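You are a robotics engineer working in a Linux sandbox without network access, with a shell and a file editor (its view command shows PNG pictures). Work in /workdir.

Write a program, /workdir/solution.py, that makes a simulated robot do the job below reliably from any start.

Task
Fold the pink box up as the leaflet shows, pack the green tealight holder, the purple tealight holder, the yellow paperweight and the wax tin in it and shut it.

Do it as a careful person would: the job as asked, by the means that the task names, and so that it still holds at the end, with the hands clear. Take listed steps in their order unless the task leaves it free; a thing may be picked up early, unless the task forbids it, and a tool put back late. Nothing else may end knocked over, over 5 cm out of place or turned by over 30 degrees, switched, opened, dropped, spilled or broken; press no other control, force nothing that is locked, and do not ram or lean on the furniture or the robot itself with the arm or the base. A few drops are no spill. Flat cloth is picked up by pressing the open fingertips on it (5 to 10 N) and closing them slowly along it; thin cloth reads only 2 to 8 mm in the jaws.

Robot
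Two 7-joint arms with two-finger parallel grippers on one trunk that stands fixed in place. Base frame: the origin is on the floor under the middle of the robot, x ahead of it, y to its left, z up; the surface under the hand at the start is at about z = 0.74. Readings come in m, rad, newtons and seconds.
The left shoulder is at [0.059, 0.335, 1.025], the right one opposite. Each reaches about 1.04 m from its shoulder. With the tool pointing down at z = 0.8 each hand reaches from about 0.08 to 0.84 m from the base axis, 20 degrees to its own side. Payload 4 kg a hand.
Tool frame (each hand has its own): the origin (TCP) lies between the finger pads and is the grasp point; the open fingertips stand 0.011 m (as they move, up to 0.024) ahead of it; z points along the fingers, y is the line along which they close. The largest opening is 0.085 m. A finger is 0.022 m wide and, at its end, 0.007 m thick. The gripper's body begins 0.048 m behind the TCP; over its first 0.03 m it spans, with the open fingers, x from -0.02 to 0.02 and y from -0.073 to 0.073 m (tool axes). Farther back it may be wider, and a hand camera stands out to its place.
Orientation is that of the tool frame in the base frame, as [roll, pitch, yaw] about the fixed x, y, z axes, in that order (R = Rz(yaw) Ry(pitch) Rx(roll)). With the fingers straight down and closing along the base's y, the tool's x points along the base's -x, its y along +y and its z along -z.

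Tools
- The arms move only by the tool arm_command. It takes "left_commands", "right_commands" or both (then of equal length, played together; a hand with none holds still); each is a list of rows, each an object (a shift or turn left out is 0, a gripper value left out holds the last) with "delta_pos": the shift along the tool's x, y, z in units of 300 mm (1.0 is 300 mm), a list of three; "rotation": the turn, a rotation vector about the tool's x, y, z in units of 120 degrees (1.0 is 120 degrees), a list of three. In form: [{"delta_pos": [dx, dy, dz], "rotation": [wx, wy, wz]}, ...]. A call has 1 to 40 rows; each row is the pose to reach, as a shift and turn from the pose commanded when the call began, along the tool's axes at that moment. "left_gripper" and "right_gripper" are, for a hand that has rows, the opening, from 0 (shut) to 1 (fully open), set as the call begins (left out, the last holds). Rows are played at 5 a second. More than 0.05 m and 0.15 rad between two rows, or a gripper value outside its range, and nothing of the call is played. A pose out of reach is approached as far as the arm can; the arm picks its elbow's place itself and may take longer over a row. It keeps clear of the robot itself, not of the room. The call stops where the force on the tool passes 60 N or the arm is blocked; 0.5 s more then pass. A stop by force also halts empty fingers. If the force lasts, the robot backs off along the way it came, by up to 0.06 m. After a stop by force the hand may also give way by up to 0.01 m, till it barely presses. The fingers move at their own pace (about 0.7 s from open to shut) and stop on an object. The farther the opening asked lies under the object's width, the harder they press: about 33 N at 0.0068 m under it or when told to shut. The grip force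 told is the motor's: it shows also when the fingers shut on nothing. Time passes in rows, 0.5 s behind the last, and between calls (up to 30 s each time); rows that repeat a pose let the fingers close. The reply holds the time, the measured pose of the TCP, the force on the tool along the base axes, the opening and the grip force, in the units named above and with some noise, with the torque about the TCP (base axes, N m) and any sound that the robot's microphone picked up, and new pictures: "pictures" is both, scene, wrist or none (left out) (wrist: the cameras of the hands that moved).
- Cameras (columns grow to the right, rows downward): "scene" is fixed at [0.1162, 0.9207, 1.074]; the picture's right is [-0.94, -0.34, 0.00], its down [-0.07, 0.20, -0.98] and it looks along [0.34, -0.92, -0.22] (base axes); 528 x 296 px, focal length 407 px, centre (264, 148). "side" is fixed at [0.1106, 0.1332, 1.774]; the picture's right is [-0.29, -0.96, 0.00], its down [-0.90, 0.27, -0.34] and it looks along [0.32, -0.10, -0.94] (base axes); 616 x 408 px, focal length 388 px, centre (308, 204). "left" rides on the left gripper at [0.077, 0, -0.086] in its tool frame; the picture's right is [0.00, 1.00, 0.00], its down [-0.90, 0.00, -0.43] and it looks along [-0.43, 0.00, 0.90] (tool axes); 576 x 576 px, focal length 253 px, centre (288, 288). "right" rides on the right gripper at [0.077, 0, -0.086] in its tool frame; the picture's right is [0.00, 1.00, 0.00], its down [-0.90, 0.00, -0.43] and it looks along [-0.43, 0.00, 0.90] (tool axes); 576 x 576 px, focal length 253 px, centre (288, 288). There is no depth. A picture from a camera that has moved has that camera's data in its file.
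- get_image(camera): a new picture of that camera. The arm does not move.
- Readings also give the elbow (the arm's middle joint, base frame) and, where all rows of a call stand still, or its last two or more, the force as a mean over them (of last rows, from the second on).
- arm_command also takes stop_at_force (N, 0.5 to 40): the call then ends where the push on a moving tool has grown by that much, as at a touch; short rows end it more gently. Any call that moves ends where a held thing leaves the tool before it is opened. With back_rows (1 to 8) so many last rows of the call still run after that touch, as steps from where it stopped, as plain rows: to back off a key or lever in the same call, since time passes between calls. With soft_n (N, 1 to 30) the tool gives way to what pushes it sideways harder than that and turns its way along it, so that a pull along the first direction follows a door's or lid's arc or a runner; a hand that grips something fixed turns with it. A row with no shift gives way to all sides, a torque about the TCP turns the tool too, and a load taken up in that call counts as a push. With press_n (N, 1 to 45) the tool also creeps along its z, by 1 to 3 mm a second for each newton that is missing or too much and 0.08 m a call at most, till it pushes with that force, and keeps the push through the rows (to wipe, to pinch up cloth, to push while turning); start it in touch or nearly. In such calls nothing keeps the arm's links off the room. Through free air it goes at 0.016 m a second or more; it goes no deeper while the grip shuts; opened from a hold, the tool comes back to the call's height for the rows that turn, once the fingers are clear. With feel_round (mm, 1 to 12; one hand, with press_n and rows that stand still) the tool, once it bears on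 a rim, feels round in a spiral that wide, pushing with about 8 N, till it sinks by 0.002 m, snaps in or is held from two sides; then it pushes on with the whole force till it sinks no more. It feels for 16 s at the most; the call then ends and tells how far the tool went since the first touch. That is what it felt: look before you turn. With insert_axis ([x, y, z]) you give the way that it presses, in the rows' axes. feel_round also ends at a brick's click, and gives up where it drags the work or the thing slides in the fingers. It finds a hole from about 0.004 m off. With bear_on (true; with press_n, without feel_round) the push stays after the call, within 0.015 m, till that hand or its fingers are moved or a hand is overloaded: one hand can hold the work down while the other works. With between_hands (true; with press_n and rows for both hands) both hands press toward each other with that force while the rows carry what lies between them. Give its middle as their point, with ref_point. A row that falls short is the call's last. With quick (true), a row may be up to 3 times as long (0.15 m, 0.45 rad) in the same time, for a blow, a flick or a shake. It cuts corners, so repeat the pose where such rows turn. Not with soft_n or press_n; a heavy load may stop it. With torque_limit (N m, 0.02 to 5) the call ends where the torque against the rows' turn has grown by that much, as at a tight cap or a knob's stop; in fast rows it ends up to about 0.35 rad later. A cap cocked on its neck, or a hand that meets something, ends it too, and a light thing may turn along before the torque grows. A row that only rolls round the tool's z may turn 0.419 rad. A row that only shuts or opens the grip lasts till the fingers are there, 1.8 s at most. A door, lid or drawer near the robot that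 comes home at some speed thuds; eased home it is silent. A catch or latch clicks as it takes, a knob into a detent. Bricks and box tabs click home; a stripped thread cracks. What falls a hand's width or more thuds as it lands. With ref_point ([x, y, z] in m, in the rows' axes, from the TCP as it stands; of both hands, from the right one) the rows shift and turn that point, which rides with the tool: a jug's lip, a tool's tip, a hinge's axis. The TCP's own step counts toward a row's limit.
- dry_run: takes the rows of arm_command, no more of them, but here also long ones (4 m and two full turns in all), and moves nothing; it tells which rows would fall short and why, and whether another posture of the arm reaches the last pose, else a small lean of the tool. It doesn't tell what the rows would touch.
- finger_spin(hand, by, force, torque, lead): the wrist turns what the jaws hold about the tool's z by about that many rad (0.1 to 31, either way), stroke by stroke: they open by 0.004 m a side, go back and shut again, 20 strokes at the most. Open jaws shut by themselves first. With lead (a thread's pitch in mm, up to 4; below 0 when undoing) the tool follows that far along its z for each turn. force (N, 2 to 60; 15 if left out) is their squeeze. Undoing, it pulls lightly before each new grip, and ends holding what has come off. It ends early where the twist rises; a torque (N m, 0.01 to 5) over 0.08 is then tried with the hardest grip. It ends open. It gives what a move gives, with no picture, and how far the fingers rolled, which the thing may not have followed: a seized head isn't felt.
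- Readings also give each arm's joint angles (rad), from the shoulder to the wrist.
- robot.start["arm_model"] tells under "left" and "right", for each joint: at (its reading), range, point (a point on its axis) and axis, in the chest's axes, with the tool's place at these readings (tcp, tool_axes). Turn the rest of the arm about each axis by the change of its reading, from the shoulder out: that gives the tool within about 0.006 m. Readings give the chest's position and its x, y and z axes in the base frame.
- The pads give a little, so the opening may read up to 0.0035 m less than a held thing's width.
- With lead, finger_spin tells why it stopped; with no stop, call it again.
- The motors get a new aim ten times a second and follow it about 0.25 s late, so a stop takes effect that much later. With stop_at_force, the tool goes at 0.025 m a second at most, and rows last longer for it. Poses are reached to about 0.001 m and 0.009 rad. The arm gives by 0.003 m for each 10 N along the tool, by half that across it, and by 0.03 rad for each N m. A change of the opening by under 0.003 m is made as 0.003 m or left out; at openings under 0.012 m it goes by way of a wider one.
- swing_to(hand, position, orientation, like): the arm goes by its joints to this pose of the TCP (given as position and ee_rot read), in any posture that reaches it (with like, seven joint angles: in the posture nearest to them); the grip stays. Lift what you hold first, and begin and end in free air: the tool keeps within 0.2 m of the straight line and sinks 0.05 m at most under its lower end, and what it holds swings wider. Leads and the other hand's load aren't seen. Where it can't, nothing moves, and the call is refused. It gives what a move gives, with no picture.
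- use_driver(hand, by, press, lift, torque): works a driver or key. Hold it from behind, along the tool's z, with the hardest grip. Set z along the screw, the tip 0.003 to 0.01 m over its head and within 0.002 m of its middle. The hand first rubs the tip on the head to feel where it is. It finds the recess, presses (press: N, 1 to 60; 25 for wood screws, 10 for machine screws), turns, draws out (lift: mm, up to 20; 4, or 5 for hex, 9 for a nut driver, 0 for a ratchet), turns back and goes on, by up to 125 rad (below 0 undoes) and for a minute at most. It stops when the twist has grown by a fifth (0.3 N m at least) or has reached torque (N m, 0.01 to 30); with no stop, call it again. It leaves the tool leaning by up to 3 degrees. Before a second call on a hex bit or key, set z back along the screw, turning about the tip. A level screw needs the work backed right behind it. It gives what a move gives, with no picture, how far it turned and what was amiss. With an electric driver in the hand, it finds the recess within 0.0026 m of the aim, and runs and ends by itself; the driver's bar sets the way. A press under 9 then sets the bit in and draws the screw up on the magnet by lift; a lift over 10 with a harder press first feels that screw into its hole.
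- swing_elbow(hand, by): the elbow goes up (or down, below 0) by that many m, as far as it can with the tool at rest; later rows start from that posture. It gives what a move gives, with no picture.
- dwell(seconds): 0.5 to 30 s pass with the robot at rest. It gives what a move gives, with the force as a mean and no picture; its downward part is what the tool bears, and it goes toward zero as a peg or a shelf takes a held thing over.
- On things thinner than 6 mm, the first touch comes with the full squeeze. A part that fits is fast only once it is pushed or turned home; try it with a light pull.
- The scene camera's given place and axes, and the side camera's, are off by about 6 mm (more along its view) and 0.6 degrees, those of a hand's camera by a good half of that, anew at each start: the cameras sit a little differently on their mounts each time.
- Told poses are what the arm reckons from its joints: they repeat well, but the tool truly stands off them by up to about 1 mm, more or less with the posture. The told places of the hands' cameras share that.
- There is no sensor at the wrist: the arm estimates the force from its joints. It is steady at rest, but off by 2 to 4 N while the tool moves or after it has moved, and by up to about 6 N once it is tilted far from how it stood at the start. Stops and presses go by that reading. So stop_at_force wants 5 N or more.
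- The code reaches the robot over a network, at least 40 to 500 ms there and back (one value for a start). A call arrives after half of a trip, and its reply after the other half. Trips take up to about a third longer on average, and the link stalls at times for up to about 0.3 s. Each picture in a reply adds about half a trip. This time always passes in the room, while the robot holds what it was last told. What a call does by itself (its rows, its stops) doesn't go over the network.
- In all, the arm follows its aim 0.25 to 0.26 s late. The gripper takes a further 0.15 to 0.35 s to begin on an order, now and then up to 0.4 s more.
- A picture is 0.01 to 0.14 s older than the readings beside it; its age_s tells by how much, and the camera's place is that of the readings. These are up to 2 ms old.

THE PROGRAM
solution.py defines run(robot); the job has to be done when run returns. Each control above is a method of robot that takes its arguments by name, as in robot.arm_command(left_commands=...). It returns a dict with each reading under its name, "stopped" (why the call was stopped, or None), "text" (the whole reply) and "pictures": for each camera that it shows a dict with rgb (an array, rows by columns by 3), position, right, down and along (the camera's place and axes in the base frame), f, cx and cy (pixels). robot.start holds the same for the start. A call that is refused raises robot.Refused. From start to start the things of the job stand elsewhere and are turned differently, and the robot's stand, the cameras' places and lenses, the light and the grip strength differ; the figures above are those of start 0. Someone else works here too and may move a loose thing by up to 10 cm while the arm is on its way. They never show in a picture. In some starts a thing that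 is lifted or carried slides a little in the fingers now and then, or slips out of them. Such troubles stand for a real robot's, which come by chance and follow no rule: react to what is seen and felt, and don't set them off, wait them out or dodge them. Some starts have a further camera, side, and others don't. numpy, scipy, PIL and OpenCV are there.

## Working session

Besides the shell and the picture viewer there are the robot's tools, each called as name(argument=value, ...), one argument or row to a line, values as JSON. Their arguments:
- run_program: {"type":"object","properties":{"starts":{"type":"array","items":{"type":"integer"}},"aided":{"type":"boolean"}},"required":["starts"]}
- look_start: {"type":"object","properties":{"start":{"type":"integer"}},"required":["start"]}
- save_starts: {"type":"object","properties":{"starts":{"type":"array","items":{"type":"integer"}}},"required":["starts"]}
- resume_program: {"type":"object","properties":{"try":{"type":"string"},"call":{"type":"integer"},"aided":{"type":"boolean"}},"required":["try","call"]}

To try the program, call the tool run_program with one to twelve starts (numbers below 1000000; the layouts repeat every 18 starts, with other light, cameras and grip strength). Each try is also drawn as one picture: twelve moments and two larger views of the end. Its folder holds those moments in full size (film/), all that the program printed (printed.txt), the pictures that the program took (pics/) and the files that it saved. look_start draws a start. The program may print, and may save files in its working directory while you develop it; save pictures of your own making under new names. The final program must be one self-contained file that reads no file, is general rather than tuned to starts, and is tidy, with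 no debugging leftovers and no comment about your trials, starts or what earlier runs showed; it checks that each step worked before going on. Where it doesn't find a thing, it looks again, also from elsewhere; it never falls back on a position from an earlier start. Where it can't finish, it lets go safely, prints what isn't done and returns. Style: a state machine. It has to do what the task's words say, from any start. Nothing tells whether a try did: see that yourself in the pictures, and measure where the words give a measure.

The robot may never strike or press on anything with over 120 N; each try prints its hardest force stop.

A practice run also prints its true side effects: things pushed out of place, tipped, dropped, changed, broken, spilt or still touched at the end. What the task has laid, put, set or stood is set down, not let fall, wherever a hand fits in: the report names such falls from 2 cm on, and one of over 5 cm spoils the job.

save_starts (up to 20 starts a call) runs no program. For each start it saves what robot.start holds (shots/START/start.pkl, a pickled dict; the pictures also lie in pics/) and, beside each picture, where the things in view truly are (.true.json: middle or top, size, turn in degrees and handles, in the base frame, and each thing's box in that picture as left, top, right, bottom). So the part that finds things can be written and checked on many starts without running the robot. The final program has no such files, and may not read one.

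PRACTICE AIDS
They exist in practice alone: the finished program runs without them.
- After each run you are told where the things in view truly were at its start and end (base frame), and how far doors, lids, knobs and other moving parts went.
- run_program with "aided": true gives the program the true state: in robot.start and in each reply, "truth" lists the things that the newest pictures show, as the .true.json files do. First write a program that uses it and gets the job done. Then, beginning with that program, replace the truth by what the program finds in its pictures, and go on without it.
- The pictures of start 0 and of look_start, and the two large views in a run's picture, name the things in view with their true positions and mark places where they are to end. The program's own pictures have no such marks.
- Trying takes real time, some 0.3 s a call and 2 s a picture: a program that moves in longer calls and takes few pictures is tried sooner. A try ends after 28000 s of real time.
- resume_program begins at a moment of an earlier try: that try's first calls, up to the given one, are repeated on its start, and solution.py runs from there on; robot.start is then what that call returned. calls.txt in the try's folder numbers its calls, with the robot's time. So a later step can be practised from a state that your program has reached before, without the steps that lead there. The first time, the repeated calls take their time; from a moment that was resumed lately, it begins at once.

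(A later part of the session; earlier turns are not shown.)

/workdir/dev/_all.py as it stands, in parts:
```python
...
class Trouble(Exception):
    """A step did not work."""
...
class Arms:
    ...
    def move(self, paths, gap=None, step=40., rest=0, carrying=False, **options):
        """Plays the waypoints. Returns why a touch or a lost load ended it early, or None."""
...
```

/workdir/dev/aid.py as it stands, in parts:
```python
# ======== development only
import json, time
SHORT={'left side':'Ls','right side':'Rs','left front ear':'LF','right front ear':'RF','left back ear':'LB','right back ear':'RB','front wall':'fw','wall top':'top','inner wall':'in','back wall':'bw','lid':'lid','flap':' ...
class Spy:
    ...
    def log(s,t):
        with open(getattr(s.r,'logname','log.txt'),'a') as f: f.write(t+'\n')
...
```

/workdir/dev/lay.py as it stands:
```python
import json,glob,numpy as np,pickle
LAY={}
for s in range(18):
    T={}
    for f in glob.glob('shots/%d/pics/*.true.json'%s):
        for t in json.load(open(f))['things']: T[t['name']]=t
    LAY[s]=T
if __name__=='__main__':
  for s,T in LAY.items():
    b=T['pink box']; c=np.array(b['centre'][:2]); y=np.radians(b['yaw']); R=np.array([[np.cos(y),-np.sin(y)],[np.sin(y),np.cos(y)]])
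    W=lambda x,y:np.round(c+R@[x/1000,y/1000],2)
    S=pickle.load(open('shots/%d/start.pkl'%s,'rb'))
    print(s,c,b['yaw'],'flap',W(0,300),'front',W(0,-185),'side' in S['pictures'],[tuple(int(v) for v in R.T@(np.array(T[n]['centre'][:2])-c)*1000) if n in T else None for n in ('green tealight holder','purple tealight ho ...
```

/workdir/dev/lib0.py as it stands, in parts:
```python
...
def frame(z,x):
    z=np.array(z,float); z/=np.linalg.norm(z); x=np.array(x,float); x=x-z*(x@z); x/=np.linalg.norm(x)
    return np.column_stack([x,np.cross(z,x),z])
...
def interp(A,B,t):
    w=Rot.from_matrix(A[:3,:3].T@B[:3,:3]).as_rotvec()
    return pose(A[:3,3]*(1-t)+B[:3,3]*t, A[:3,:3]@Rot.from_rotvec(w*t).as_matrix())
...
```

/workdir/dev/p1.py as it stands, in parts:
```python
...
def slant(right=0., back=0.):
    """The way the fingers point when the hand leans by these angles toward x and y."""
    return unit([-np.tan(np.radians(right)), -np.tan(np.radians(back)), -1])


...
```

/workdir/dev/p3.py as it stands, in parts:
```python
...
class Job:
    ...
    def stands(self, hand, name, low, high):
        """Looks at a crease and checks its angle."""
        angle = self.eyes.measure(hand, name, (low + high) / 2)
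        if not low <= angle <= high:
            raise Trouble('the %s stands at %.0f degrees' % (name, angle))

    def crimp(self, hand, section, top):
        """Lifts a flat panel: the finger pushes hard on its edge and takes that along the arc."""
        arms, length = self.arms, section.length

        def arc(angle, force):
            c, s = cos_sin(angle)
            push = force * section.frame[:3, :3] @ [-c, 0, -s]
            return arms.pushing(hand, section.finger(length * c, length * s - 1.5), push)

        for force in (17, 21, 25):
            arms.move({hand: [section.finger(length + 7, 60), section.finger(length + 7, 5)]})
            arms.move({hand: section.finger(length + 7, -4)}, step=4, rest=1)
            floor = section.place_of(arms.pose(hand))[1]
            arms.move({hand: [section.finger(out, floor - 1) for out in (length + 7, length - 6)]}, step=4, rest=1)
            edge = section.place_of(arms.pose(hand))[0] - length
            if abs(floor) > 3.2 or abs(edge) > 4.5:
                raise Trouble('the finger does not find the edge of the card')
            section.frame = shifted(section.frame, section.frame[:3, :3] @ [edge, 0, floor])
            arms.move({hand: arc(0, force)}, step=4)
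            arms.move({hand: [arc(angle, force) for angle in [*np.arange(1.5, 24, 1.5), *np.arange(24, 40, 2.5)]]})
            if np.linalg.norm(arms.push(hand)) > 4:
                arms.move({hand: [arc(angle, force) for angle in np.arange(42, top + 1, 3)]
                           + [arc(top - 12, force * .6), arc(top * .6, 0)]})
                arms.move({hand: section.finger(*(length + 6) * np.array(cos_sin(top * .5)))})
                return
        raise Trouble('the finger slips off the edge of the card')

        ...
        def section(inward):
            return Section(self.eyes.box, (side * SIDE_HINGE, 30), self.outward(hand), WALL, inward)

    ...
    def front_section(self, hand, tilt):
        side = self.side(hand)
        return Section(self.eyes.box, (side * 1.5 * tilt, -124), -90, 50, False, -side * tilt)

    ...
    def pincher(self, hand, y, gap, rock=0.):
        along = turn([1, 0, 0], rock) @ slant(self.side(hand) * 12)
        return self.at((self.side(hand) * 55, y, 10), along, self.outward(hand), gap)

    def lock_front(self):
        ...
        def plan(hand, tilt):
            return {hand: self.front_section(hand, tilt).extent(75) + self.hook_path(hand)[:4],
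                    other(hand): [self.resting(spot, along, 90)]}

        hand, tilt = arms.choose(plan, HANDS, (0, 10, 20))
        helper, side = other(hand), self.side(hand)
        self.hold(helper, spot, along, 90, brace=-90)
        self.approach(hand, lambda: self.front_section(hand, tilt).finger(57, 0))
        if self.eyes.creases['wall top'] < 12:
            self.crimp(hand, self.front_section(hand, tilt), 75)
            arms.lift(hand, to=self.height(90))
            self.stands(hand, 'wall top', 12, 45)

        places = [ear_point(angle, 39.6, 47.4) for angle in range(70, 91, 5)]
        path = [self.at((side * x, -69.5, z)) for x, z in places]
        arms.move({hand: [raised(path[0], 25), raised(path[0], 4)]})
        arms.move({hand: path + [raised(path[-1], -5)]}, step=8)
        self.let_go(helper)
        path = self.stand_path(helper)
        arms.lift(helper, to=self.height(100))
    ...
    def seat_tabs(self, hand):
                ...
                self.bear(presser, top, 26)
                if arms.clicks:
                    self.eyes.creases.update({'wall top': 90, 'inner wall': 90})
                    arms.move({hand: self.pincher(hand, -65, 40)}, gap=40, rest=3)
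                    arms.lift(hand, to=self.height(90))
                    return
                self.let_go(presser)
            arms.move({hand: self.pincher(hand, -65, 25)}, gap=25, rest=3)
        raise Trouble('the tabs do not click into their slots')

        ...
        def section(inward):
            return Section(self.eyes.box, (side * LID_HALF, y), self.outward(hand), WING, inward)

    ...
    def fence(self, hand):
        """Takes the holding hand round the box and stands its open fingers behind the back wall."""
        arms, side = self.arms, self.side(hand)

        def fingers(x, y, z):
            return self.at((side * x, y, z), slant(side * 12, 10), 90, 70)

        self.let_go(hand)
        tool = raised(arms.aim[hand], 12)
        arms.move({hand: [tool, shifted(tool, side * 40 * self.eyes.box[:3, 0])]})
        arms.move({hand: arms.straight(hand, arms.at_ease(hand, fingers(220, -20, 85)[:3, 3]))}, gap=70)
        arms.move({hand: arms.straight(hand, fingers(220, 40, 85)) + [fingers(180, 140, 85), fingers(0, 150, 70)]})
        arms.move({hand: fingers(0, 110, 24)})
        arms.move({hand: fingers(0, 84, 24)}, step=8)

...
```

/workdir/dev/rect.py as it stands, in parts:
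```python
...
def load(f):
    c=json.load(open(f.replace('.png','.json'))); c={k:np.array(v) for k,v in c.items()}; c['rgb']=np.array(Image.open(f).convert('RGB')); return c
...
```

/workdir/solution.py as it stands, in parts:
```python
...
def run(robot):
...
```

```bash
cd /workdir && python3 - <<'E'
s=open('/workdir/dev/p3.py').read()
s=s.replace("slant(side * 12, 10), 90, 70)","slant(0, 6), 90, 70)").replace("fingers(0, 110, 24)","fingers(0, 110, 42)").replace("fingers(0, 84, 24)","fingers(0, 83, 42)")
open('/workdir/dev/p3.py','w').write(s)
E
cat > dev/mk.sh <<'E'
#!/bin/bash
# usage: mk.sh 'python body of run' [start for arm_model]
cd /workdir
{ cat dev/p1.py dev/p2a.py; [ -f dev/p2b.py ] && cat dev/p2b.py; cat dev/p3.py dev/aid.py
python3 -c "
import pickle; print('MODEL=',pickle.load(open('shots/${2:-7}/start.pkl','rb'))['arm_model'])"
echo "def run(robot):"; echo "$1" | sed 's/^/    /'; } > solution.py
python3 -m py_compile solution.py
E
chmod +x dev/mk.sh; dev/mk.sh 'dev_run(robot,0,14,tries=1)'
```

```text
(no output)
```

run_program(
  starts=[7],
  aided=true,
)

```text
start 7: the program crashed; ended at 0 s after 1 calls; force stops 0; side effects: none; picture: runs/030_start7/film.png
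truly, at the start (base frame, m): pink box middle [0.427, 0.036, 0.741], turned -103.0 degrees; green tealight holder middle [0.514, 0.244, 0.751], turned 124.0 degrees; pink box inside top [0.429, 0.035, 0.743], turned -103.0 degrees; purple tealight holder middle [0.476, -0.268, 0.751], turned -67.0 degrees; yellow paperweight middle [0.383, -0.204, 0.749], turned 157.0 degrees; wax tin middle [0.367, 0.279, 0.749], turned -1.0 degrees; pink box right back ear middle [0.495, -0.094, 0.741], turned to 0.0 degrees (shut 90.0, open 0.0); pink box right lid wing middle [0.59, -0.106, 0.741], turned to 0.0 degrees (shut 90.0, open 0.0); pink box left side middle [0.453, 0.144, 0.741], turned to 0.0 degrees (shut 90.0, open 0.0); pink box left front ear middle [0.358, 0.166, 0.741], turned to -0.0 degrees (shut 90.0, open 0.0); pink box left back ear middle [0.546, 0.122, 0.741], turned to 0.0 degrees (shut 90.0, open 0.0); pink box right side middle [0.402, -0.073, 0.741], turned to 0.0 degrees (shut 90.0, open 0.0); pink box back wall middle [0.521, 0.014, 0.741], turned to -0.0 degrees (shut 90.0, open 0.0); pink box lid middle [0.61, -0.007, 0.741], turned to 0.0 degrees (shut 90.0, open 0.0); pink box left lid wing middle [0.635, 0.09, 0.741], turned to 0.0 degrees (shut 90.0, open 0.0); pink box lid flap middle [0.694, -0.027, 0.741], turned to 0.0 degrees (shut 90.0, open 0.0)
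truly, at the end (base frame, m): pink box middle [0.427, 0.036, 0.741], turned -103.0 degrees; green tealight holder middle [0.514, 0.244, 0.751], turned 124.0 degrees; pink box inside top [0.429, 0.035, 0.743], turned -103.0 degrees; purple tealight holder middle [0.476, -0.268, 0.751], turned -67.0 degrees; yellow paperweight middle [0.383, -0.204, 0.749], turned 157.0 degrees; wax tin middle [0.367, 0.279, 0.749], turned -1.0 degrees; pink box right back ear middle [0.495, -0.094, 0.741], turned to 0.0 degrees (shut 90.0, open 0.0); pink box right lid wing middle [0.59, -0.106, 0.741], turned to 0.0 degrees (shut 90.0, open 0.0); pink box left side middle [0.453, 0.144, 0.741], turned to 0.0 degrees (shut 90.0, open 0.0); pink box left front ear middle [0.358, 0.166, 0.741], turned to -0.0 degrees (shut 90.0, open 0.0); pink box left back ear middle [0.546, 0.122, 0.741], turned to 0.0 degrees (shut 90.0, open 0.0); pink box right side middle [0.402, -0.073, 0.741], turned to 0.0 degrees (shut 90.0, open 0.0); pink box back wall middle [0.521, 0.014, 0.741], turned to -0.0 degrees (shut 90.0, open 0.0); pink box lid middle [0.61, -0.007, 0.741], turned to 0.0 degrees (shut 90.0, open 0.0); pink box left lid wing middle [0.635, 0.09, 0.741], turned to 0.0 degrees (shut 90.0, open 0.0); pink box lid flap middle [0.694, -0.027, 0.741], turned to 0.0 degrees (shut 90.0, open 0.0)
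truly, parts that move: pink box right back ear turns from 90 (shut) to 0 (open) degrees: 0 at the start, 0 to 0 on the way, 0 at the end; pink box right lid wing turns from 90 (shut) to 0 (open) degrees: 0 at the start, 0 to 0 on the way, 0 at the end; pink box left side turns from 90 (shut) to 0 (open) degrees: 0 at the start, 0 to 0 on the way, 0 at the end; pink box left front ear turns from 90 (shut) to 0 (open) degrees: -0 at the start, -0 to -0 on the way, -0 at the end; pink box left back ear turns from 90 (shut) to 0 (open) degrees: 0 at the start, 0 to 0 on the way, 0 at the end; pink box right side turns from 90 (shut) to 0 (open) degrees: 0 at the start, 0 to 0 on the way, 0 at the end; pink box back wall turns from 90 (shut) to 0 (open) degrees: -0 at the start, -0 to -0 on the way, -0 at the end; pink box lid turns from 90 (shut) to 0 (open) degrees: 0 at the start, 0 to 0 on the way, 0 at the end
Traceback (most recent call last):
  File "solution.py", line 1022, in run
    dev_run(robot,0,14,tries=1)
    ~~~~~~~^^^^^^^^^^^^^^^^^^^^
  File "solution.py", line 1014, in dev_run
    action(job); print(k,'#%d t=%.0f'%(spy.n,job.arms.now['t']),spy.state() if k in (4,5,10,16) else '',getattr(robot,'report',str)()); break
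    ~~~~~~^^^^^
  File "solution.py", line 554, in survey
    self.eyes.survey()
    ~~~~~~~~~~~~~~~~^^
  File "solution.py", line 992, in survey
    def survey(s): s.track('left'); s.track('right')
                   ~~~~~~~^^^^^^^^
  File "solution.py", line 993, in track
    def track(s,hand): s.spy.get_image(camera=hand); s.update()
                       ~~~~~~~~~~~~~~~^^^^^^^^^^^^^
  File "solution.py", line 960, in get_image
    s.log('#%d pic %s %s'%(s.n,camera,s.state()))
    ~~~~~^^^^^^^^^^^^^^^^^^^^^^^^^^^^^^^^^^^^^^^^
  File "solution.py", line 965, in log
    with open(getattr(s.r,'logname','log.txt'),'a') as f: f.write(t+'\n')
         ~~~~^^^^^^^^^^^^^^^^^^^^^^^^^^^^^^^^^^^^^^
TypeError: expected str, bytes or os.PathLike object, not function
```

```bash
cd /workdir && sed -i "s/getattr(s.r,'logname','log.txt')/vars(s.r).get('logname','log.txt')/; s/getattr(robot,'report',str)()/robot.report() if 'logname' in vars(robot) else ''/g" dev/aid.py && dev/mk.sh 'dev_run(robot,0,14,tries=1)' && python3 dev/loc.py 0 1 7
```

```text
=== start 7
0 #4 t=3  
1 #25 t=36  
[('gre', [-221.0, 34.0, 11.0], 0), ('pur', [285.0, 118.0, 11.0], 0), ('yel', [245.0, 13.0, 9.0], 0), ('wax', [-220.0, -117.0, 9.0], 0)]
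7 s
```

run_program(
  starts=[7],
  aided=true,
)

```text
start 7: the program ran to its end; ended at 231 s after 114 calls; force stops 0; side effects: none; picture: runs/031_start7/film.png
truly, at the start (base frame, m): pink box middle [0.427, 0.036, 0.741], turned -103.0 degrees; green tealight holder middle [0.514, 0.244, 0.751], turned 124.0 degrees; pink box inside top [0.429, 0.035, 0.743], turned -103.0 degrees; purple tealight holder middle [0.476, -0.268, 0.751], turned -67.0 degrees; yellow paperweight middle [0.383, -0.204, 0.749], turned 157.0 degrees; wax tin middle [0.367, 0.279, 0.749], turned -1.0 degrees; pink box right back ear middle [0.495, -0.094, 0.741], turned to 0.0 degrees (shut 90.0, open 0.0); pink box right lid wing middle [0.59, -0.106, 0.741], turned to 0.0 degrees (shut 90.0, open 0.0); pink box left side middle [0.453, 0.144, 0.741], turned to 0.0 degrees (shut 90.0, open 0.0); pink box left front ear middle [0.358, 0.166, 0.741], turned to -0.0 degrees (shut 90.0, open 0.0); pink box left back ear middle [0.546, 0.122, 0.741], turned to 0.0 degrees (shut 90.0, open 0.0); pink box right side middle [0.402, -0.073, 0.741], turned to 0.0 degrees (shut 90.0, open 0.0); pink box back wall middle [0.521, 0.014, 0.741], turned to -0.0 degrees (shut 90.0, open 0.0); pink box lid middle [0.61, -0.007, 0.741], turned to 0.0 degrees (shut 90.0, open 0.0); pink box left lid wing middle [0.635, 0.09, 0.741], turned to 0.0 degrees (shut 90.0, open 0.0); pink box lid flap middle [0.694, -0.027, 0.741], turned to 0.0 degrees (shut 90.0, open 0.0)
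truly, at the end (base frame, m): pink box middle [0.427, 0.035, 0.741], turned -103.0 degrees; green tealight holder middle [0.514, 0.244, 0.751], turned 124.0 degrees; pink box inside top [0.428, 0.035, 0.743], turned -103.0 degrees; purple tealight holder middle [0.476, -0.268, 0.751], turned -67.0 degrees; yellow paperweight middle [0.383, -0.204, 0.749], turned 157.0 degrees; wax tin middle [0.367, 0.279, 0.749], turned -1.0 degrees; pink box left side middle [0.448, 0.128, 0.765], turned to 69.9 degrees (shut 90.0, open 0.0); pink box right side middle [0.405, -0.057, 0.765], turned to 70.1 degrees (shut 90.0, open 0.0); pink box right back ear middle [0.478, -0.048, 0.774], turned to 87.5 degrees (shut 90.0, open 0.0); pink box left front ear middle [0.374, 0.117, 0.775], turned to 86.3 degrees (shut 90.0, open 0.0); pink box left back ear middle [0.51, 0.087, 0.774], turned to 86.4 degrees (shut 90.0, open 0.0); pink box right lid wing middle [0.589, -0.106, 0.742], turned to 0.0 degrees (shut 90.0, open 0.0); pink box right front ear middle [0.344, -0.014, 0.775], turned to 88.0 degrees (shut 90.0, open 0.0); pink box front wall middle [0.333, 0.057, 0.742], turned to 0.5 degrees (shut 90.0, open 0.0); pink box back wall middle [0.52, 0.013, 0.742], turned to 0.1 degrees (shut 90.0, open 0.0); pink box wall top middle [0.306, 0.064, 0.742], turned to 1.0 degrees (shut 90.0, open 0.0)
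truly, parts that move: pink box right back ear turns from 90 (shut) to 0 (open) degrees: 0 at the start, -2 to 163 on the way, 87.5 at the end; pink box right lid wing turns from 90 (shut) to 0 (open) degrees: 0 at the start, 0 to 0 on the way, 0 at the end; pink box left side turns from 90 (shut) to 0 (open) degrees: 0 at the start, 0 to 134.9 on the way, 69.9 at the end; pink box left front ear turns from 90 (shut) to 0 (open) degrees: -0 at the start, -1.3 to 161 on the way, 86.3 at the end; pink box left back ear turns from 90 (shut) to 0 (open) degrees: 0 at the start, -1.3 to 160.7 on the way, 86.4 at the end; pink box right side turns from 90 (shut) to 0 (open) degrees: 0 at the start, 0 to 135.6 on the way, 70.1 at the end; pink box back wall turns from 90 (shut) to 0 (open) degrees: -0 at the start, -0 to 0.2 on the way, 0.1 at the end; pink box lid turns from 90 (shut) to 0 (open) degrees: 0 at the start, -0.1 to 0 on the way, -0 at the end
0 #4 t=4  
1 #25 t=51  
2 #46 t=97  
3 #70 t=144  
4 #94 t=192 Ls=70 Rs=70 LF=86 RF=88 LB=86 RB=88 [0.427, 0.035, 0.741] -103.0 0 
5 roll the front wall over the ears #111 TROUBLE the wall top stands at 1 degrees Ls=70 Rs=70 LF=86 RF=88 LB=86 RB=88 top=1 in=28 [0.427, 0.035, 0.741] -103.0 0
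```

```bash
cd /workdir && python3 - <<'E'
s=open('/workdir/dev/p3.py').read()
s=s.replace("if self.eyes.creases['wall top'] < 12:","if self.eyes.creases['wall top'] + self.eyes.creases['inner wall'] < 12:")
s=s.replace("self.stands(hand, 'wall top', 12, 45)","self.stands(hand, 'inner wall', 12, 45)")
open('/workdir/dev/p3.py','w').write(s)
E
dev/mk.sh 'dev_run(robot,5,14,MODEL,tries=1)'; grep -A26 '^#13 ' runs/031_start7/log.txt | sed 's/<dev_run:[0-9]*//' | grep -v ' pic ' | paste - - | cut -c1-170; grep -A16 '^#103 ' runs/031_start7/log.txt | sed 's/<dev_run:[0-9]*//;s/Ls=.*RB=[0-9]*//' | grep -v ' pic ' | paste - - | cut -c1-170
```

```text
#13 t=20 crimp:523<fold_panel:544<fold_side:570 | l3 [-153.7   30.     5. ] F[ 0  0 -1] g0.0 q7 59	       [0.427, 0.036, 0.741] -103.0 0
#14 t=22 crimp:524<fold_panel:544<fold_side:570 | l4 [-153.6   30.2   -0.4] F[0 0 6] g0.0 q7 58	       [0.427, 0.036, 0.741] -103.0 0
#15 t=24 crimp:526<fold_panel:544<fold_side:570 | l6 [-147.2   30.5   -0.5] F[-10   2   3] g0.0 q7 57	       [0.427, 0.036, 0.741] -103.0 0
#16 t=25 crimp:531<fold_panel:544<fold_side:570 | l2 [-146.9   31.    -0.2] F[-18   1   4] g0.0 q7 57	       [0.427, 0.035, 0.741] -103.0 0
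#17 t=30 crimp:532<fold_panel:544<fold_side:570 | l22 [-137.9   31.8   26.7] F[-17   5   5] g0.0 q7 57	      Ls=34 [0.427, 0.035, 0.741] -104.0 0
#18 t=33 crimp:534<fold_panel:544<fold_side:570 | l7 [-139.6   31.2   24.9] F[0 0 0] g0.0 q7 59	      Ls=19 [0.427, 0.034, 0.741] -104.0 0
#19 t=34 crimp:536<fold_panel:544<fold_side:570 | l1 [-147.8   30.5   25.4] F[0 0 0] g0.0 q7 60	      Ls=19 [0.427, 0.034, 0.741] -104.0 0
#20 t=40 fold_panel:546<fold_side:570<<lambda>:926 | l28 [-68.7  30.9  28.1] F[-3  0  1] g0.0 q7 64	      Ls=135 LF=-1 LB=-1 [0.427, 0.035, 0.741] -104.0 0
#21 t=44 fold_panel:549<fold_side:570<<lambda>:926 | l10 [-153.6   30.5   89.7] F[0 0 0] g0.0 q7 63	      Ls=70 LF=-1 LB=-1 [0.427, 0.035, 0.741] -104.0 0
#23 t=46 let_go:496<retreat:500<fold_side:572 | r4 [ 41.6 -34.4   8.1] F[ 2 -1  1] g0.0 q7 96	      Ls=70 LF=-1 LB=-1 [0.427, 0.035, 0.741] -104.0 0
#24 t=48 lift:262<retreat:501<fold_side:572 | l3 [-155.6   28.2  109.7] F[ 0  0 -1] g0.0 q7 65 | r3 [ 41.4 -34.1 110.8] F[ 0 -1  1] g0.0 q7 105	      Ls=70 LF=-1 LB=-1 [0
#25 t=51 retreat:505<fold_side:572<<lambda>:926 | l8 [-242.5  -59.8  125.9] F[ 0 -1 -1] g0.0 q7 78 | r8 [242.5  60.1 125.5] F[ 1 -1  1] g0.0 q7 114	      Ls=70 LF=-1 LB=-
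#26 t=57 travel:315<approach:469<hold:488 | l25 [-35.  -34.2  90.7] F[1 0 0] g0.0 q7 -80	      Ls=70 LF=-1 LB=-1 [0.427, 0.035, 0.741] -104.0 0
#103 t=207 crimp:523<lock_front:642 | r3 [  -0.3 -192.3    4.9] F[ 0 -1  0] g0.0 q7 70	       [0.426, 0.035, 0.741] -103.0 0
#104 t=208 crimp:524<lock_front:642 | r4 [  -0.3 -192.7   -0.3] F[ 4 -2  9] g0.0 q7 69	       [0.426, 0.035, 0.741] -103.0 0
#105 t=210 crimp:526<lock_front:642 | r6 [-8.000e-01 -1.853e+02 -1.000e-01] F[ -2 -11   4] g0.0 q7 71	       [0.426, 0.035, 0.741] -103.0 0
#106 t=211 crimp:531<lock_front:642 | r2 [  -0.8 -185.2   -0. ] F[ -1 -18   4] g0.0 q7 72	       [0.426, 0.035, 0.741] -103.0 0
#107 t=217 crimp:532<lock_front:642 | r22 [  -0.3 -177.5   27.5] F[ -1 -16   6] g0.0 q7 75	       top=15 in=18 [0.427, 0.035, 0.741] -103.0 0
#108 t=220 crimp:534<lock_front:642 | r14 [  -0.3 -171.1   33.6] F[ 2 -2 -1] g0.0 q7 74	       fw=5 top=4 in=37 [0.427, 0.035, 0.741] -103.0 0
#109 t=221 crimp:536<lock_front:642 | r1 [   0.  -179.7   33.6] F[3 1 1] g0.0 q7 73	       top=1 in=28 [0.427, 0.035, 0.741] -103.0 0
#110 t=222 lift:262<lock_front:643 | r2 [-1.000e-01 -1.801e+02  9.020e+01] F[ 1 -1 -2] g0.0 q7 77	       top=1 in=28 [0.427, 0.035, 0.741] -103.0 0
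```

resume_program(
  try="031_start7",
  call=114,
  aided=true,
)

```text
start 7: the program ran to its end; ended at 331 s after 58 calls; force stops 0; side effects: post box front is still touched; post box inner is still touched; picture: runs/032_start7/film.png
truly, at the start (base frame, m): pink box middle [0.427, 0.036, 0.741], turned -103.0 degrees; green tealight holder middle [0.514, 0.244, 0.751], turned 124.0 degrees; pink box inside top [0.429, 0.035, 0.743], turned -103.0 degrees; purple tealight holder middle [0.476, -0.268, 0.751], turned -67.0 degrees; yellow paperweight middle [0.383, -0.204, 0.749], turned 157.0 degrees; wax tin middle [0.367, 0.279, 0.749], turned -1.0 degrees; pink box right back ear middle [0.495, -0.094, 0.741], turned to 0.0 degrees (shut 90.0, open 0.0); pink box right lid wing middle [0.59, -0.106, 0.741], turned to 0.0 degrees (shut 90.0, open 0.0); pink box left side middle [0.453, 0.144, 0.741], turned to 0.0 degrees (shut 90.0, open 0.0); pink box left front ear middle [0.358, 0.166, 0.741], turned to -0.0 degrees (shut 90.0, open 0.0); pink box left back ear middle [0.546, 0.122, 0.741], turned to 0.0 degrees (shut 90.0, open 0.0); pink box right side middle [0.402, -0.073, 0.741], turned to 0.0 degrees (shut 90.0, open 0.0); pink box back wall middle [0.521, 0.014, 0.741], turned to -0.0 degrees (shut 90.0, open 0.0); pink box lid middle [0.61, -0.007, 0.741], turned to 0.0 degrees (shut 90.0, open 0.0); pink box left lid wing middle [0.635, 0.09, 0.741], turned to 0.0 degrees (shut 90.0, open 0.0); pink box lid flap middle [0.694, -0.027, 0.741], turned to 0.0 degrees (shut 90.0, open 0.0)
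truly, at the end (base frame, m): pink box middle [0.467, 0.229, 0.82], turned -105.0 degrees; green tealight holder middle [0.514, 0.244, 0.751], turned 124.0 degrees; pink box inside top [0.468, 0.228, 0.821], turned -105.0 degrees; purple tealight holder middle [0.476, -0.268, 0.751], turned -67.0 degrees; yellow paperweight middle [0.383, -0.204, 0.749], turned 157.0 degrees; wax tin middle [0.367, 0.279, 0.749], turned -1.0 degrees; pink box left front ear middle [0.42, 0.29, 0.875], turned to 89.5 degrees (shut 90.0, open 0.0); pink box wall top middle [0.408, 0.228, 0.885], turned to 44.8 degrees (shut 90.0, open 0.0); pink box inner wall middle [0.419, 0.231, 0.864], turned to 107.0 degrees (shut 90.0, open 0.0); pink box front wall middle [0.402, 0.236, 0.86], turned to 88.8 degrees (shut 90.0, open 0.0); pink box left side middle [0.493, 0.305, 0.864], turned to 86.5 degrees (shut 90.0, open 0.0); pink box right front ear middle [0.391, 0.18, 0.847], turned to 89.5 degrees (shut 90.0, open 0.0); pink box left back ear middle [0.554, 0.265, 0.843], turned to 84.7 degrees (shut 90.0, open 0.0); pink box right side middle [0.449, 0.139, 0.823], turned to 86.5 degrees (shut 90.0, open 0.0); pink box back wall middle [0.558, 0.21, 0.799], turned to 0.5 degrees (shut 90.0, open 0.0); pink box right back ear middle [0.523, 0.151, 0.815], turned to 85.6 degrees (shut 90.0, open 0.0)
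truly, parts that move: pink box right back ear turns from 90 (shut) to 0 (open) degrees: 0 at the start, -2 to 163 on the way, 85.6 at the end; pink box right lid wing turns from 90 (shut) to 0 (open) degrees: 0 at the start, 0 to 0 on the way, 0 at the end; pink box left side turns from 90 (shut) to 0 (open) degrees: 0 at the start, 0 to 134.9 on the way, 86.5 at the end; pink box left front ear turns from 90 (shut) to 0 (open) degrees: -0 at the start, -1.3 to 161 on the way, 89.5 at the end; pink box left back ear turns from 90 (shut) to 0 (open) degrees: 0 at the start, -1.3 to 160.7 on the way, 84.7 at the end; pink box right side turns from 90 (shut) to 0 (open) degrees: 0 at the start, 0 to 135.6 on the way, 86.5 at the end; pink box back wall turns from 90 (shut) to 0 (open) degrees: -0 at the start, -1.7 to 0.8 on the way, 0.5 at the end; pink box lid turns from 90 (shut) to 0 (open) degrees: 0 at the start, -0.1 to 0 on the way, -0 at the end
5 roll the front wall over the ears #56 TROUBLE the tabs do not click into their slots Ls=87 Rs=87 LF=90 RF=90 LB=85 RB=86 fw=89 top=49 in=110 [0.422, 0.037, 0.741] -101.0 0
```

```bash
cd /workdir && cat > dev/lg.sh <<'E'
#!/bin/bash
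# lg.sh run from count [sed-extra]
grep -A$(( $3 * 2 + 6 )) "^#$2 " /workdir/runs/$1*/log.txt | grep -v ' pic \|^   !' | sed 's/<[a-z_<>]*:[0-9]*//g;s/t=[0-9]* //;s/  */ /g;s/ q7 -*[0-9]*//g' | sed "${4:-s/^//}" | paste - - | head -$3 | cut -c1-200
E
chmod +x dev/lg.sh; sed -i 's/^import json, time/import json, time\nnp.set_printoptions(suppress=True)/' dev/aid.py; dev/lg.sh 032 13 32 's/LF=.*RB=[0-9]*//'
```

```text
#13 lock_front:649 | r6 [ 44. -68.6 46.9] F[ 1 -1 4] g0.0	 Ls=70 Rs=92  top=1 in=28 [0.426, 0.035, 0.741] -103.0 0
#14 let_go:496 | l5 [-1.1 22.7 10. ] F[ 1 0 -1] g0.0	 Ls=70 Rs=92  top=1 in=28 [0.426, 0.035, 0.741] -103.0 0
#15 lift:262 | l3 [-1.4 22.4 99.6] F[ 0 1 -1] g0.0	 Ls=70 Rs=92  top=1 in=28 [0.426, 0.035, 0.741] -103.0 0
#16 lock_front:653 | l3 [-17.3 70.7 63.4] F[ 0 1 -1] g84.7	 Ls=69 Rs=92  top=1 in=28 [0.426, 0.036, 0.741] -102.0 0
#17 lock_front:654 | l7 [ 5.1 72.4 44.5] F[ 4 -1 12] g86.4	 Ls=89 Rs=92  top=1 in=28 [0.426, 0.036, 0.741] -102.0 0
#18 lift:262 | r1 [ 46.7 -68.9 82.8] F[1 1 0] g0.0	 Ls=90 Rs=92  top=1 in=28 [0.426, 0.036, 0.742] -102.0 0
#19 lift:262 | r1 [ 46.1 -68.4 90.2] F[ 1 0 -1] g0.0	 Ls=90 Rs=92  top=1 in=28 [0.426, 0.036, 0.742] -102.0 0
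#20 travel:315 | r5 [ 31.7 -192.2 91.4] F[ 2 -1 1] g0.0	 Ls=90 Rs=92  top=1 in=28 [0.426, 0.036, 0.742] -102.0 0
#22 approach:472 | r1 [ 31.5 -191.3 91.5] F[ 2 -1 0] g0.0	 Ls=90 Rs=92  top=1 in=28 [0.426, 0.036, 0.742] -102.0 0
#23 lock_front:660 | r3 [ 32.8 -191.7 8.4] F[1 0 1] g0.0	 Ls=90 Rs=92  top=1 in=28 [0.426, 0.036, 0.742] -102.0 0
#24 lock_front:661 | r34 [ 31.1 -29.9 32.7] F[2 1 3] g0.0	 Ls=90 Rs=92  fw=85 top=13 in=122 [0.428, 0.037, 0.741] -102.0 0
#25 let_go:496 | l3 [ 6.8 73.4 50.7] F[-1 1 0] g84.7	 Ls=89 Rs=89  fw=85 top=11 in=121 [0.428, 0.037, 0.741] -102.0 0
#26 let_go:496 | l1 [ 5. 72.4 49.6] F[ 0 -1 0] g84.7	 Ls=89 Rs=89  fw=85 top=11 in=121 [0.428, 0.037, 0.741] -102.0 0
#27 lift:262 | l2 [ 4.6 72.3 104.4] F[0 0 0] g84.7	 Ls=89 Rs=89  fw=85 top=10 in=121 [0.427, 0.037, 0.741] -102.0 0
#28 seat_tabs:672 | l3 [-111.2 59.2 109.4] F[-1 0 0] g61.9	 Ls=89 Rs=89  fw=85 top=10 in=121 [0.427, 0.037, 0.741] -102.0 0
#29 seat_tabs:673 | l12 [-131.2 29.3 109.6] F[ 0 1 -1] g61.9	 Ls=89 Rs=89  fw=85 top=10 in=122 [0.426, 0.038, 0.741] -102.0 0
#30 seat_tabs:674 | l3 [-56.1 -52.9 90. ] F[0 1 0] g61.9	 Ls=88 Rs=88  fw=86 top=9 in=122 [0.426, 0.038, 0.741] -102.0 0
#31 seat_tabs:675 | l4 [-56.1 -52.1 8.7] F[ 0 0 -1] g61.9	 Ls=88 Rs=88  fw=86 top=9 in=122 [0.426, 0.038, 0.741] -102.0 0
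#32 seat_tabs:677 | l4 [-55.7 -54.1 9.3] F[-1 2 0] g43.9	 Ls=88 Rs=88  fw=86 top=9 in=122 [0.426, 0.037, 0.741] -102.0 0
#33 seat_tabs:677 | l4 [-55.8 -59.1 9.3] F[ 1 1 -1] g33.3	 Ls=89 Rs=89  fw=89 top=7 in=136 [0.423, 0.038, 0.743] -102.0 0
#34 seat_tabs:677 | l4 [-56.2 -64.3 9.7] F[ 0 2 -1] g27.5	 Ls=90 Rs=90  fw=90 top=14 in=138 bw=-1 [0.421, 0.039, 0.746] -102.0 2
#35 seat_tabs:680 | r6 [ 31.1 -64. 70.5] F[0 0 0] g0.0	 Ls=90 Rs=90  fw=90 top=20 in=136 bw=-1 [0.422, 0.039, 0.745] -102.0 2
#36 seat_tabs:682 | l5 [-56.3 -66.3 9.6] F[ 0 1 -1] g23.1	 Ls=90 Rs=90  fw=91 top=25 in=134 bw=-1 [0.421, 0.039, 0.746] -102.0 1
#37 seat_tabs:685 | l2 [-56.1 -66. 9. ] F[ 1 0 -2] g14.3	 Ls=90 Rs=90  fw=91 top=44 in=128 bw=-2 [0.425, 0.038, 0.751] -102.0 6
#38 seat_tabs:685 | l2 [-56.3 -66.4 9.7] F[ 0 0 -2] g9.2	 Ls=90 Rs=90  fw=91 top=57 in=122 bw=-2 [0.427, 0.038, 0.759] -102.0 11
#39 seat_tabs:687 | l5 [-55.5 -67.2 9.5] F[1 0 0] g13.6	 Ls=90 Rs=90  fw=90 top=51 in=123 [0.424, 0.037, 0.743] -102.0 1
#40 bear:478 | r1 [ 31.3 -64.4 61.4] F[ 0 -1 1] g0.0	 Ls=90 Rs=90  fw=90 top=51 in=123 [0.424, 0.037, 0.743] -102.0 1
#41 bear:482 | r7 [ 30.2 -64.2 54.5] F[-1 2 23] g0.0	 Ls=88 Rs=88  fw=90 top=57 in=117 [0.424, 0.038, 0.742] -102.0 0
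#42 let_go:496 | r4 [ 29. -61.2 63. ] F[0 0 0] g0.0	 Ls=88 Rs=88  fw=90 top=54 in=120 [0.425, 0.038, 0.742] -102.0 0
#43 seat_tabs:695 | l4 [-56. -65.3 10.1] F[ 1 -1 1] g25.5	 Ls=87 Rs=87  fw=90 top=43 in=115 [0.421, 0.039, 0.741] -101.0 0
#44 seat_tabs:682 | l5 [-56. -66. 9.8] F[ 0 -1 0] g9.2	 Ls=88 Rs=88  fw=91 top=57 in=122 [0.428, 0.037, 0.742] -102.0 0
#45 seat_tabs:687 | l4 [-56. -67.6 10.4] F[ 1 -1 1] g15.3	 Ls=87 Rs=87  fw=90 top=49 in=122 [0.424, 0.038, 0.742] -102.0 0
```

```bash
cd /workdir && python3 - <<'E'
s=open('/workdir/dev/p3.py').read()
s=s.replace("push = force * section.frame[:3, :3] @ [-c, 0, -s]","push = np.interp(angle, [54, 75], [force, force / 2]) * section.frame[:3, :3] @ [-c, 0, -s]")
s=s.replace("def crimp(self, hand, section, top):","def crimp(self, hand, section, top, forces=(17, 21, 25)):").replace("for force in (17, 21, 25):","for force in forces:")
s=s.replace("self.crimp(hand, self.front_section(hand, tilt), 75)","self.crimp(hand, self.front_section(hand, tilt), 75, (9.5, 11, 12))")
s=s.replace("self.stands(hand, 'inner wall', 12, 45)","self.stands(hand, 'wall top', 12, 45)")
s=s.replace("""        raise Trouble('the tabs do not click""","""        arms.move({hand: self.pincher(hand, -52, 62)}, gap=62, rest=3)
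        raise Trouble('the tabs do not click""")
s=s.replace("for out in (length + 7, length - 6)]","for out in (length + 7, length - 5)]")
open('/workdir/dev/p3.py','w').write(s)
E
dev/mk.sh 'dev_run(robot,5,14,MODEL,tries=1)'
```

```text
(no output)
```

resume_program(
  try="031_start7",
  call=94,
  aided=true,
)

```text
start 7: the program ran to its end; ended at 232 s after 22 calls; force stops 0; side effects: none; picture: runs/033_start7/film.png
truly, at the start (base frame, m): pink box middle [0.427, 0.036, 0.741], turned -103.0 degrees; green tealight holder middle [0.514, 0.244, 0.751], turned 124.0 degrees; pink box inside top [0.429, 0.035, 0.743], turned -103.0 degrees; purple tealight holder middle [0.476, -0.268, 0.751], turned -67.0 degrees; yellow paperweight middle [0.383, -0.204, 0.749], turned 157.0 degrees; wax tin middle [0.367, 0.279, 0.749], turned -1.0 degrees; pink box right back ear middle [0.495, -0.094, 0.741], turned to 0.0 degrees (shut 90.0, open 0.0); pink box right lid wing middle [0.59, -0.106, 0.741], turned to 0.0 degrees (shut 90.0, open 0.0); pink box left side middle [0.453, 0.144, 0.741], turned to 0.0 degrees (shut 90.0, open 0.0); pink box left front ear middle [0.358, 0.166, 0.741], turned to -0.0 degrees (shut 90.0, open 0.0); pink box left back ear middle [0.546, 0.122, 0.741], turned to 0.0 degrees (shut 90.0, open 0.0); pink box right side middle [0.402, -0.073, 0.741], turned to 0.0 degrees (shut 90.0, open 0.0); pink box back wall middle [0.521, 0.014, 0.741], turned to -0.0 degrees (shut 90.0, open 0.0); pink box lid middle [0.61, -0.007, 0.741], turned to 0.0 degrees (shut 90.0, open 0.0); pink box left lid wing middle [0.635, 0.09, 0.741], turned to 0.0 degrees (shut 90.0, open 0.0); pink box lid flap middle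 [0.694, -0.027, 0.741], turned to 0.0 degrees (shut 90.0, open 0.0)
truly, at the end (base frame, m): pink box middle [0.426, 0.036, 0.741], turned -103.0 degrees; green tealight holder middle [0.514, 0.244, 0.751], turned 124.0 degrees; pink box inside top [0.428, 0.035, 0.743], turned -103.0 degrees; purple tealight holder middle [0.476, -0.268, 0.751], turned -67.0 degrees; yellow paperweight middle [0.383, -0.204, 0.749], turned 157.0 degrees; wax tin middle [0.367, 0.279, 0.749], turned -1.0 degrees; pink box left side middle [0.448, 0.128, 0.765], turned to 69.9 degrees (shut 90.0, open 0.0); pink box right side middle [0.404, -0.057, 0.765], turned to 70.1 degrees (shut 90.0, open 0.0); pink box left front ear middle [0.373, 0.117, 0.775], turned to 86.3 degrees (shut 90.0, open 0.0); pink box right back ear middle [0.478, -0.047, 0.774], turned to 87.5 degrees (shut 90.0, open 0.0); pink box left back ear middle [0.51, 0.087, 0.774], turned to 86.4 degrees (shut 90.0, open 0.0); pink box right front ear middle [0.343, -0.014, 0.775], turned to 88.0 degrees (shut 90.0, open 0.0); pink box right lid wing middle [0.588, -0.106, 0.742], turned to 0.0 degrees (shut 90.0, open 0.0); pink box front wall middle [0.332, 0.058, 0.742], turned to 0.5 degrees (shut 90.0, open 0.0); pink box back wall middle [0.52, 0.014, 0.742], turned to 0.0 degrees (shut 90.0, open 0.0); pink box wall top middle [0.305, 0.064, 0.742], turned to 8.7 degrees (shut 90.0, open 0.0)
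truly, parts that move: pink box right back ear turns from 90 (shut) to 0 (open) degrees: 0 at the start, -2 to 163 on the way, 87.5 at the end; pink box right lid wing turns from 90 (shut) to 0 (open) degrees: 0 at the start, 0 to 0 on the way, 0 at the end; pink box left side turns from 90 (shut) to 0 (open) degrees: 0 at the start, 0 to 134.9 on the way, 69.9 at the end; pink box left front ear turns from 90 (shut) to 0 (open) degrees: -0 at the start, -1.3 to 161 on the way, 86.3 at the end; pink box left back ear turns from 90 (shut) to 0 (open) degrees: 0 at the start, -1.3 to 160.7 on the way, 86.4 at the end; pink box right side turns from 90 (shut) to 0 (open) degrees: 0 at the start, 0 to 135.6 on the way, 70.1 at the end; pink box back wall turns from 90 (shut) to 0 (open) degrees: -0 at the start, -0 to 0.2 on the way, 0 at the end; pink box lid turns from 90 (shut) to 0 (open) degrees: 0 at the start, -0.1 to 0 on the way, -0 at the end
5 roll the front wall over the ears #19 TROUBLE the wall top stands at 9 degrees Ls=70 Rs=70 LF=86 RF=88 LB=86 RB=88 top=9 in=20 [0.426, 0.035, 0.741] -103.0 0
```

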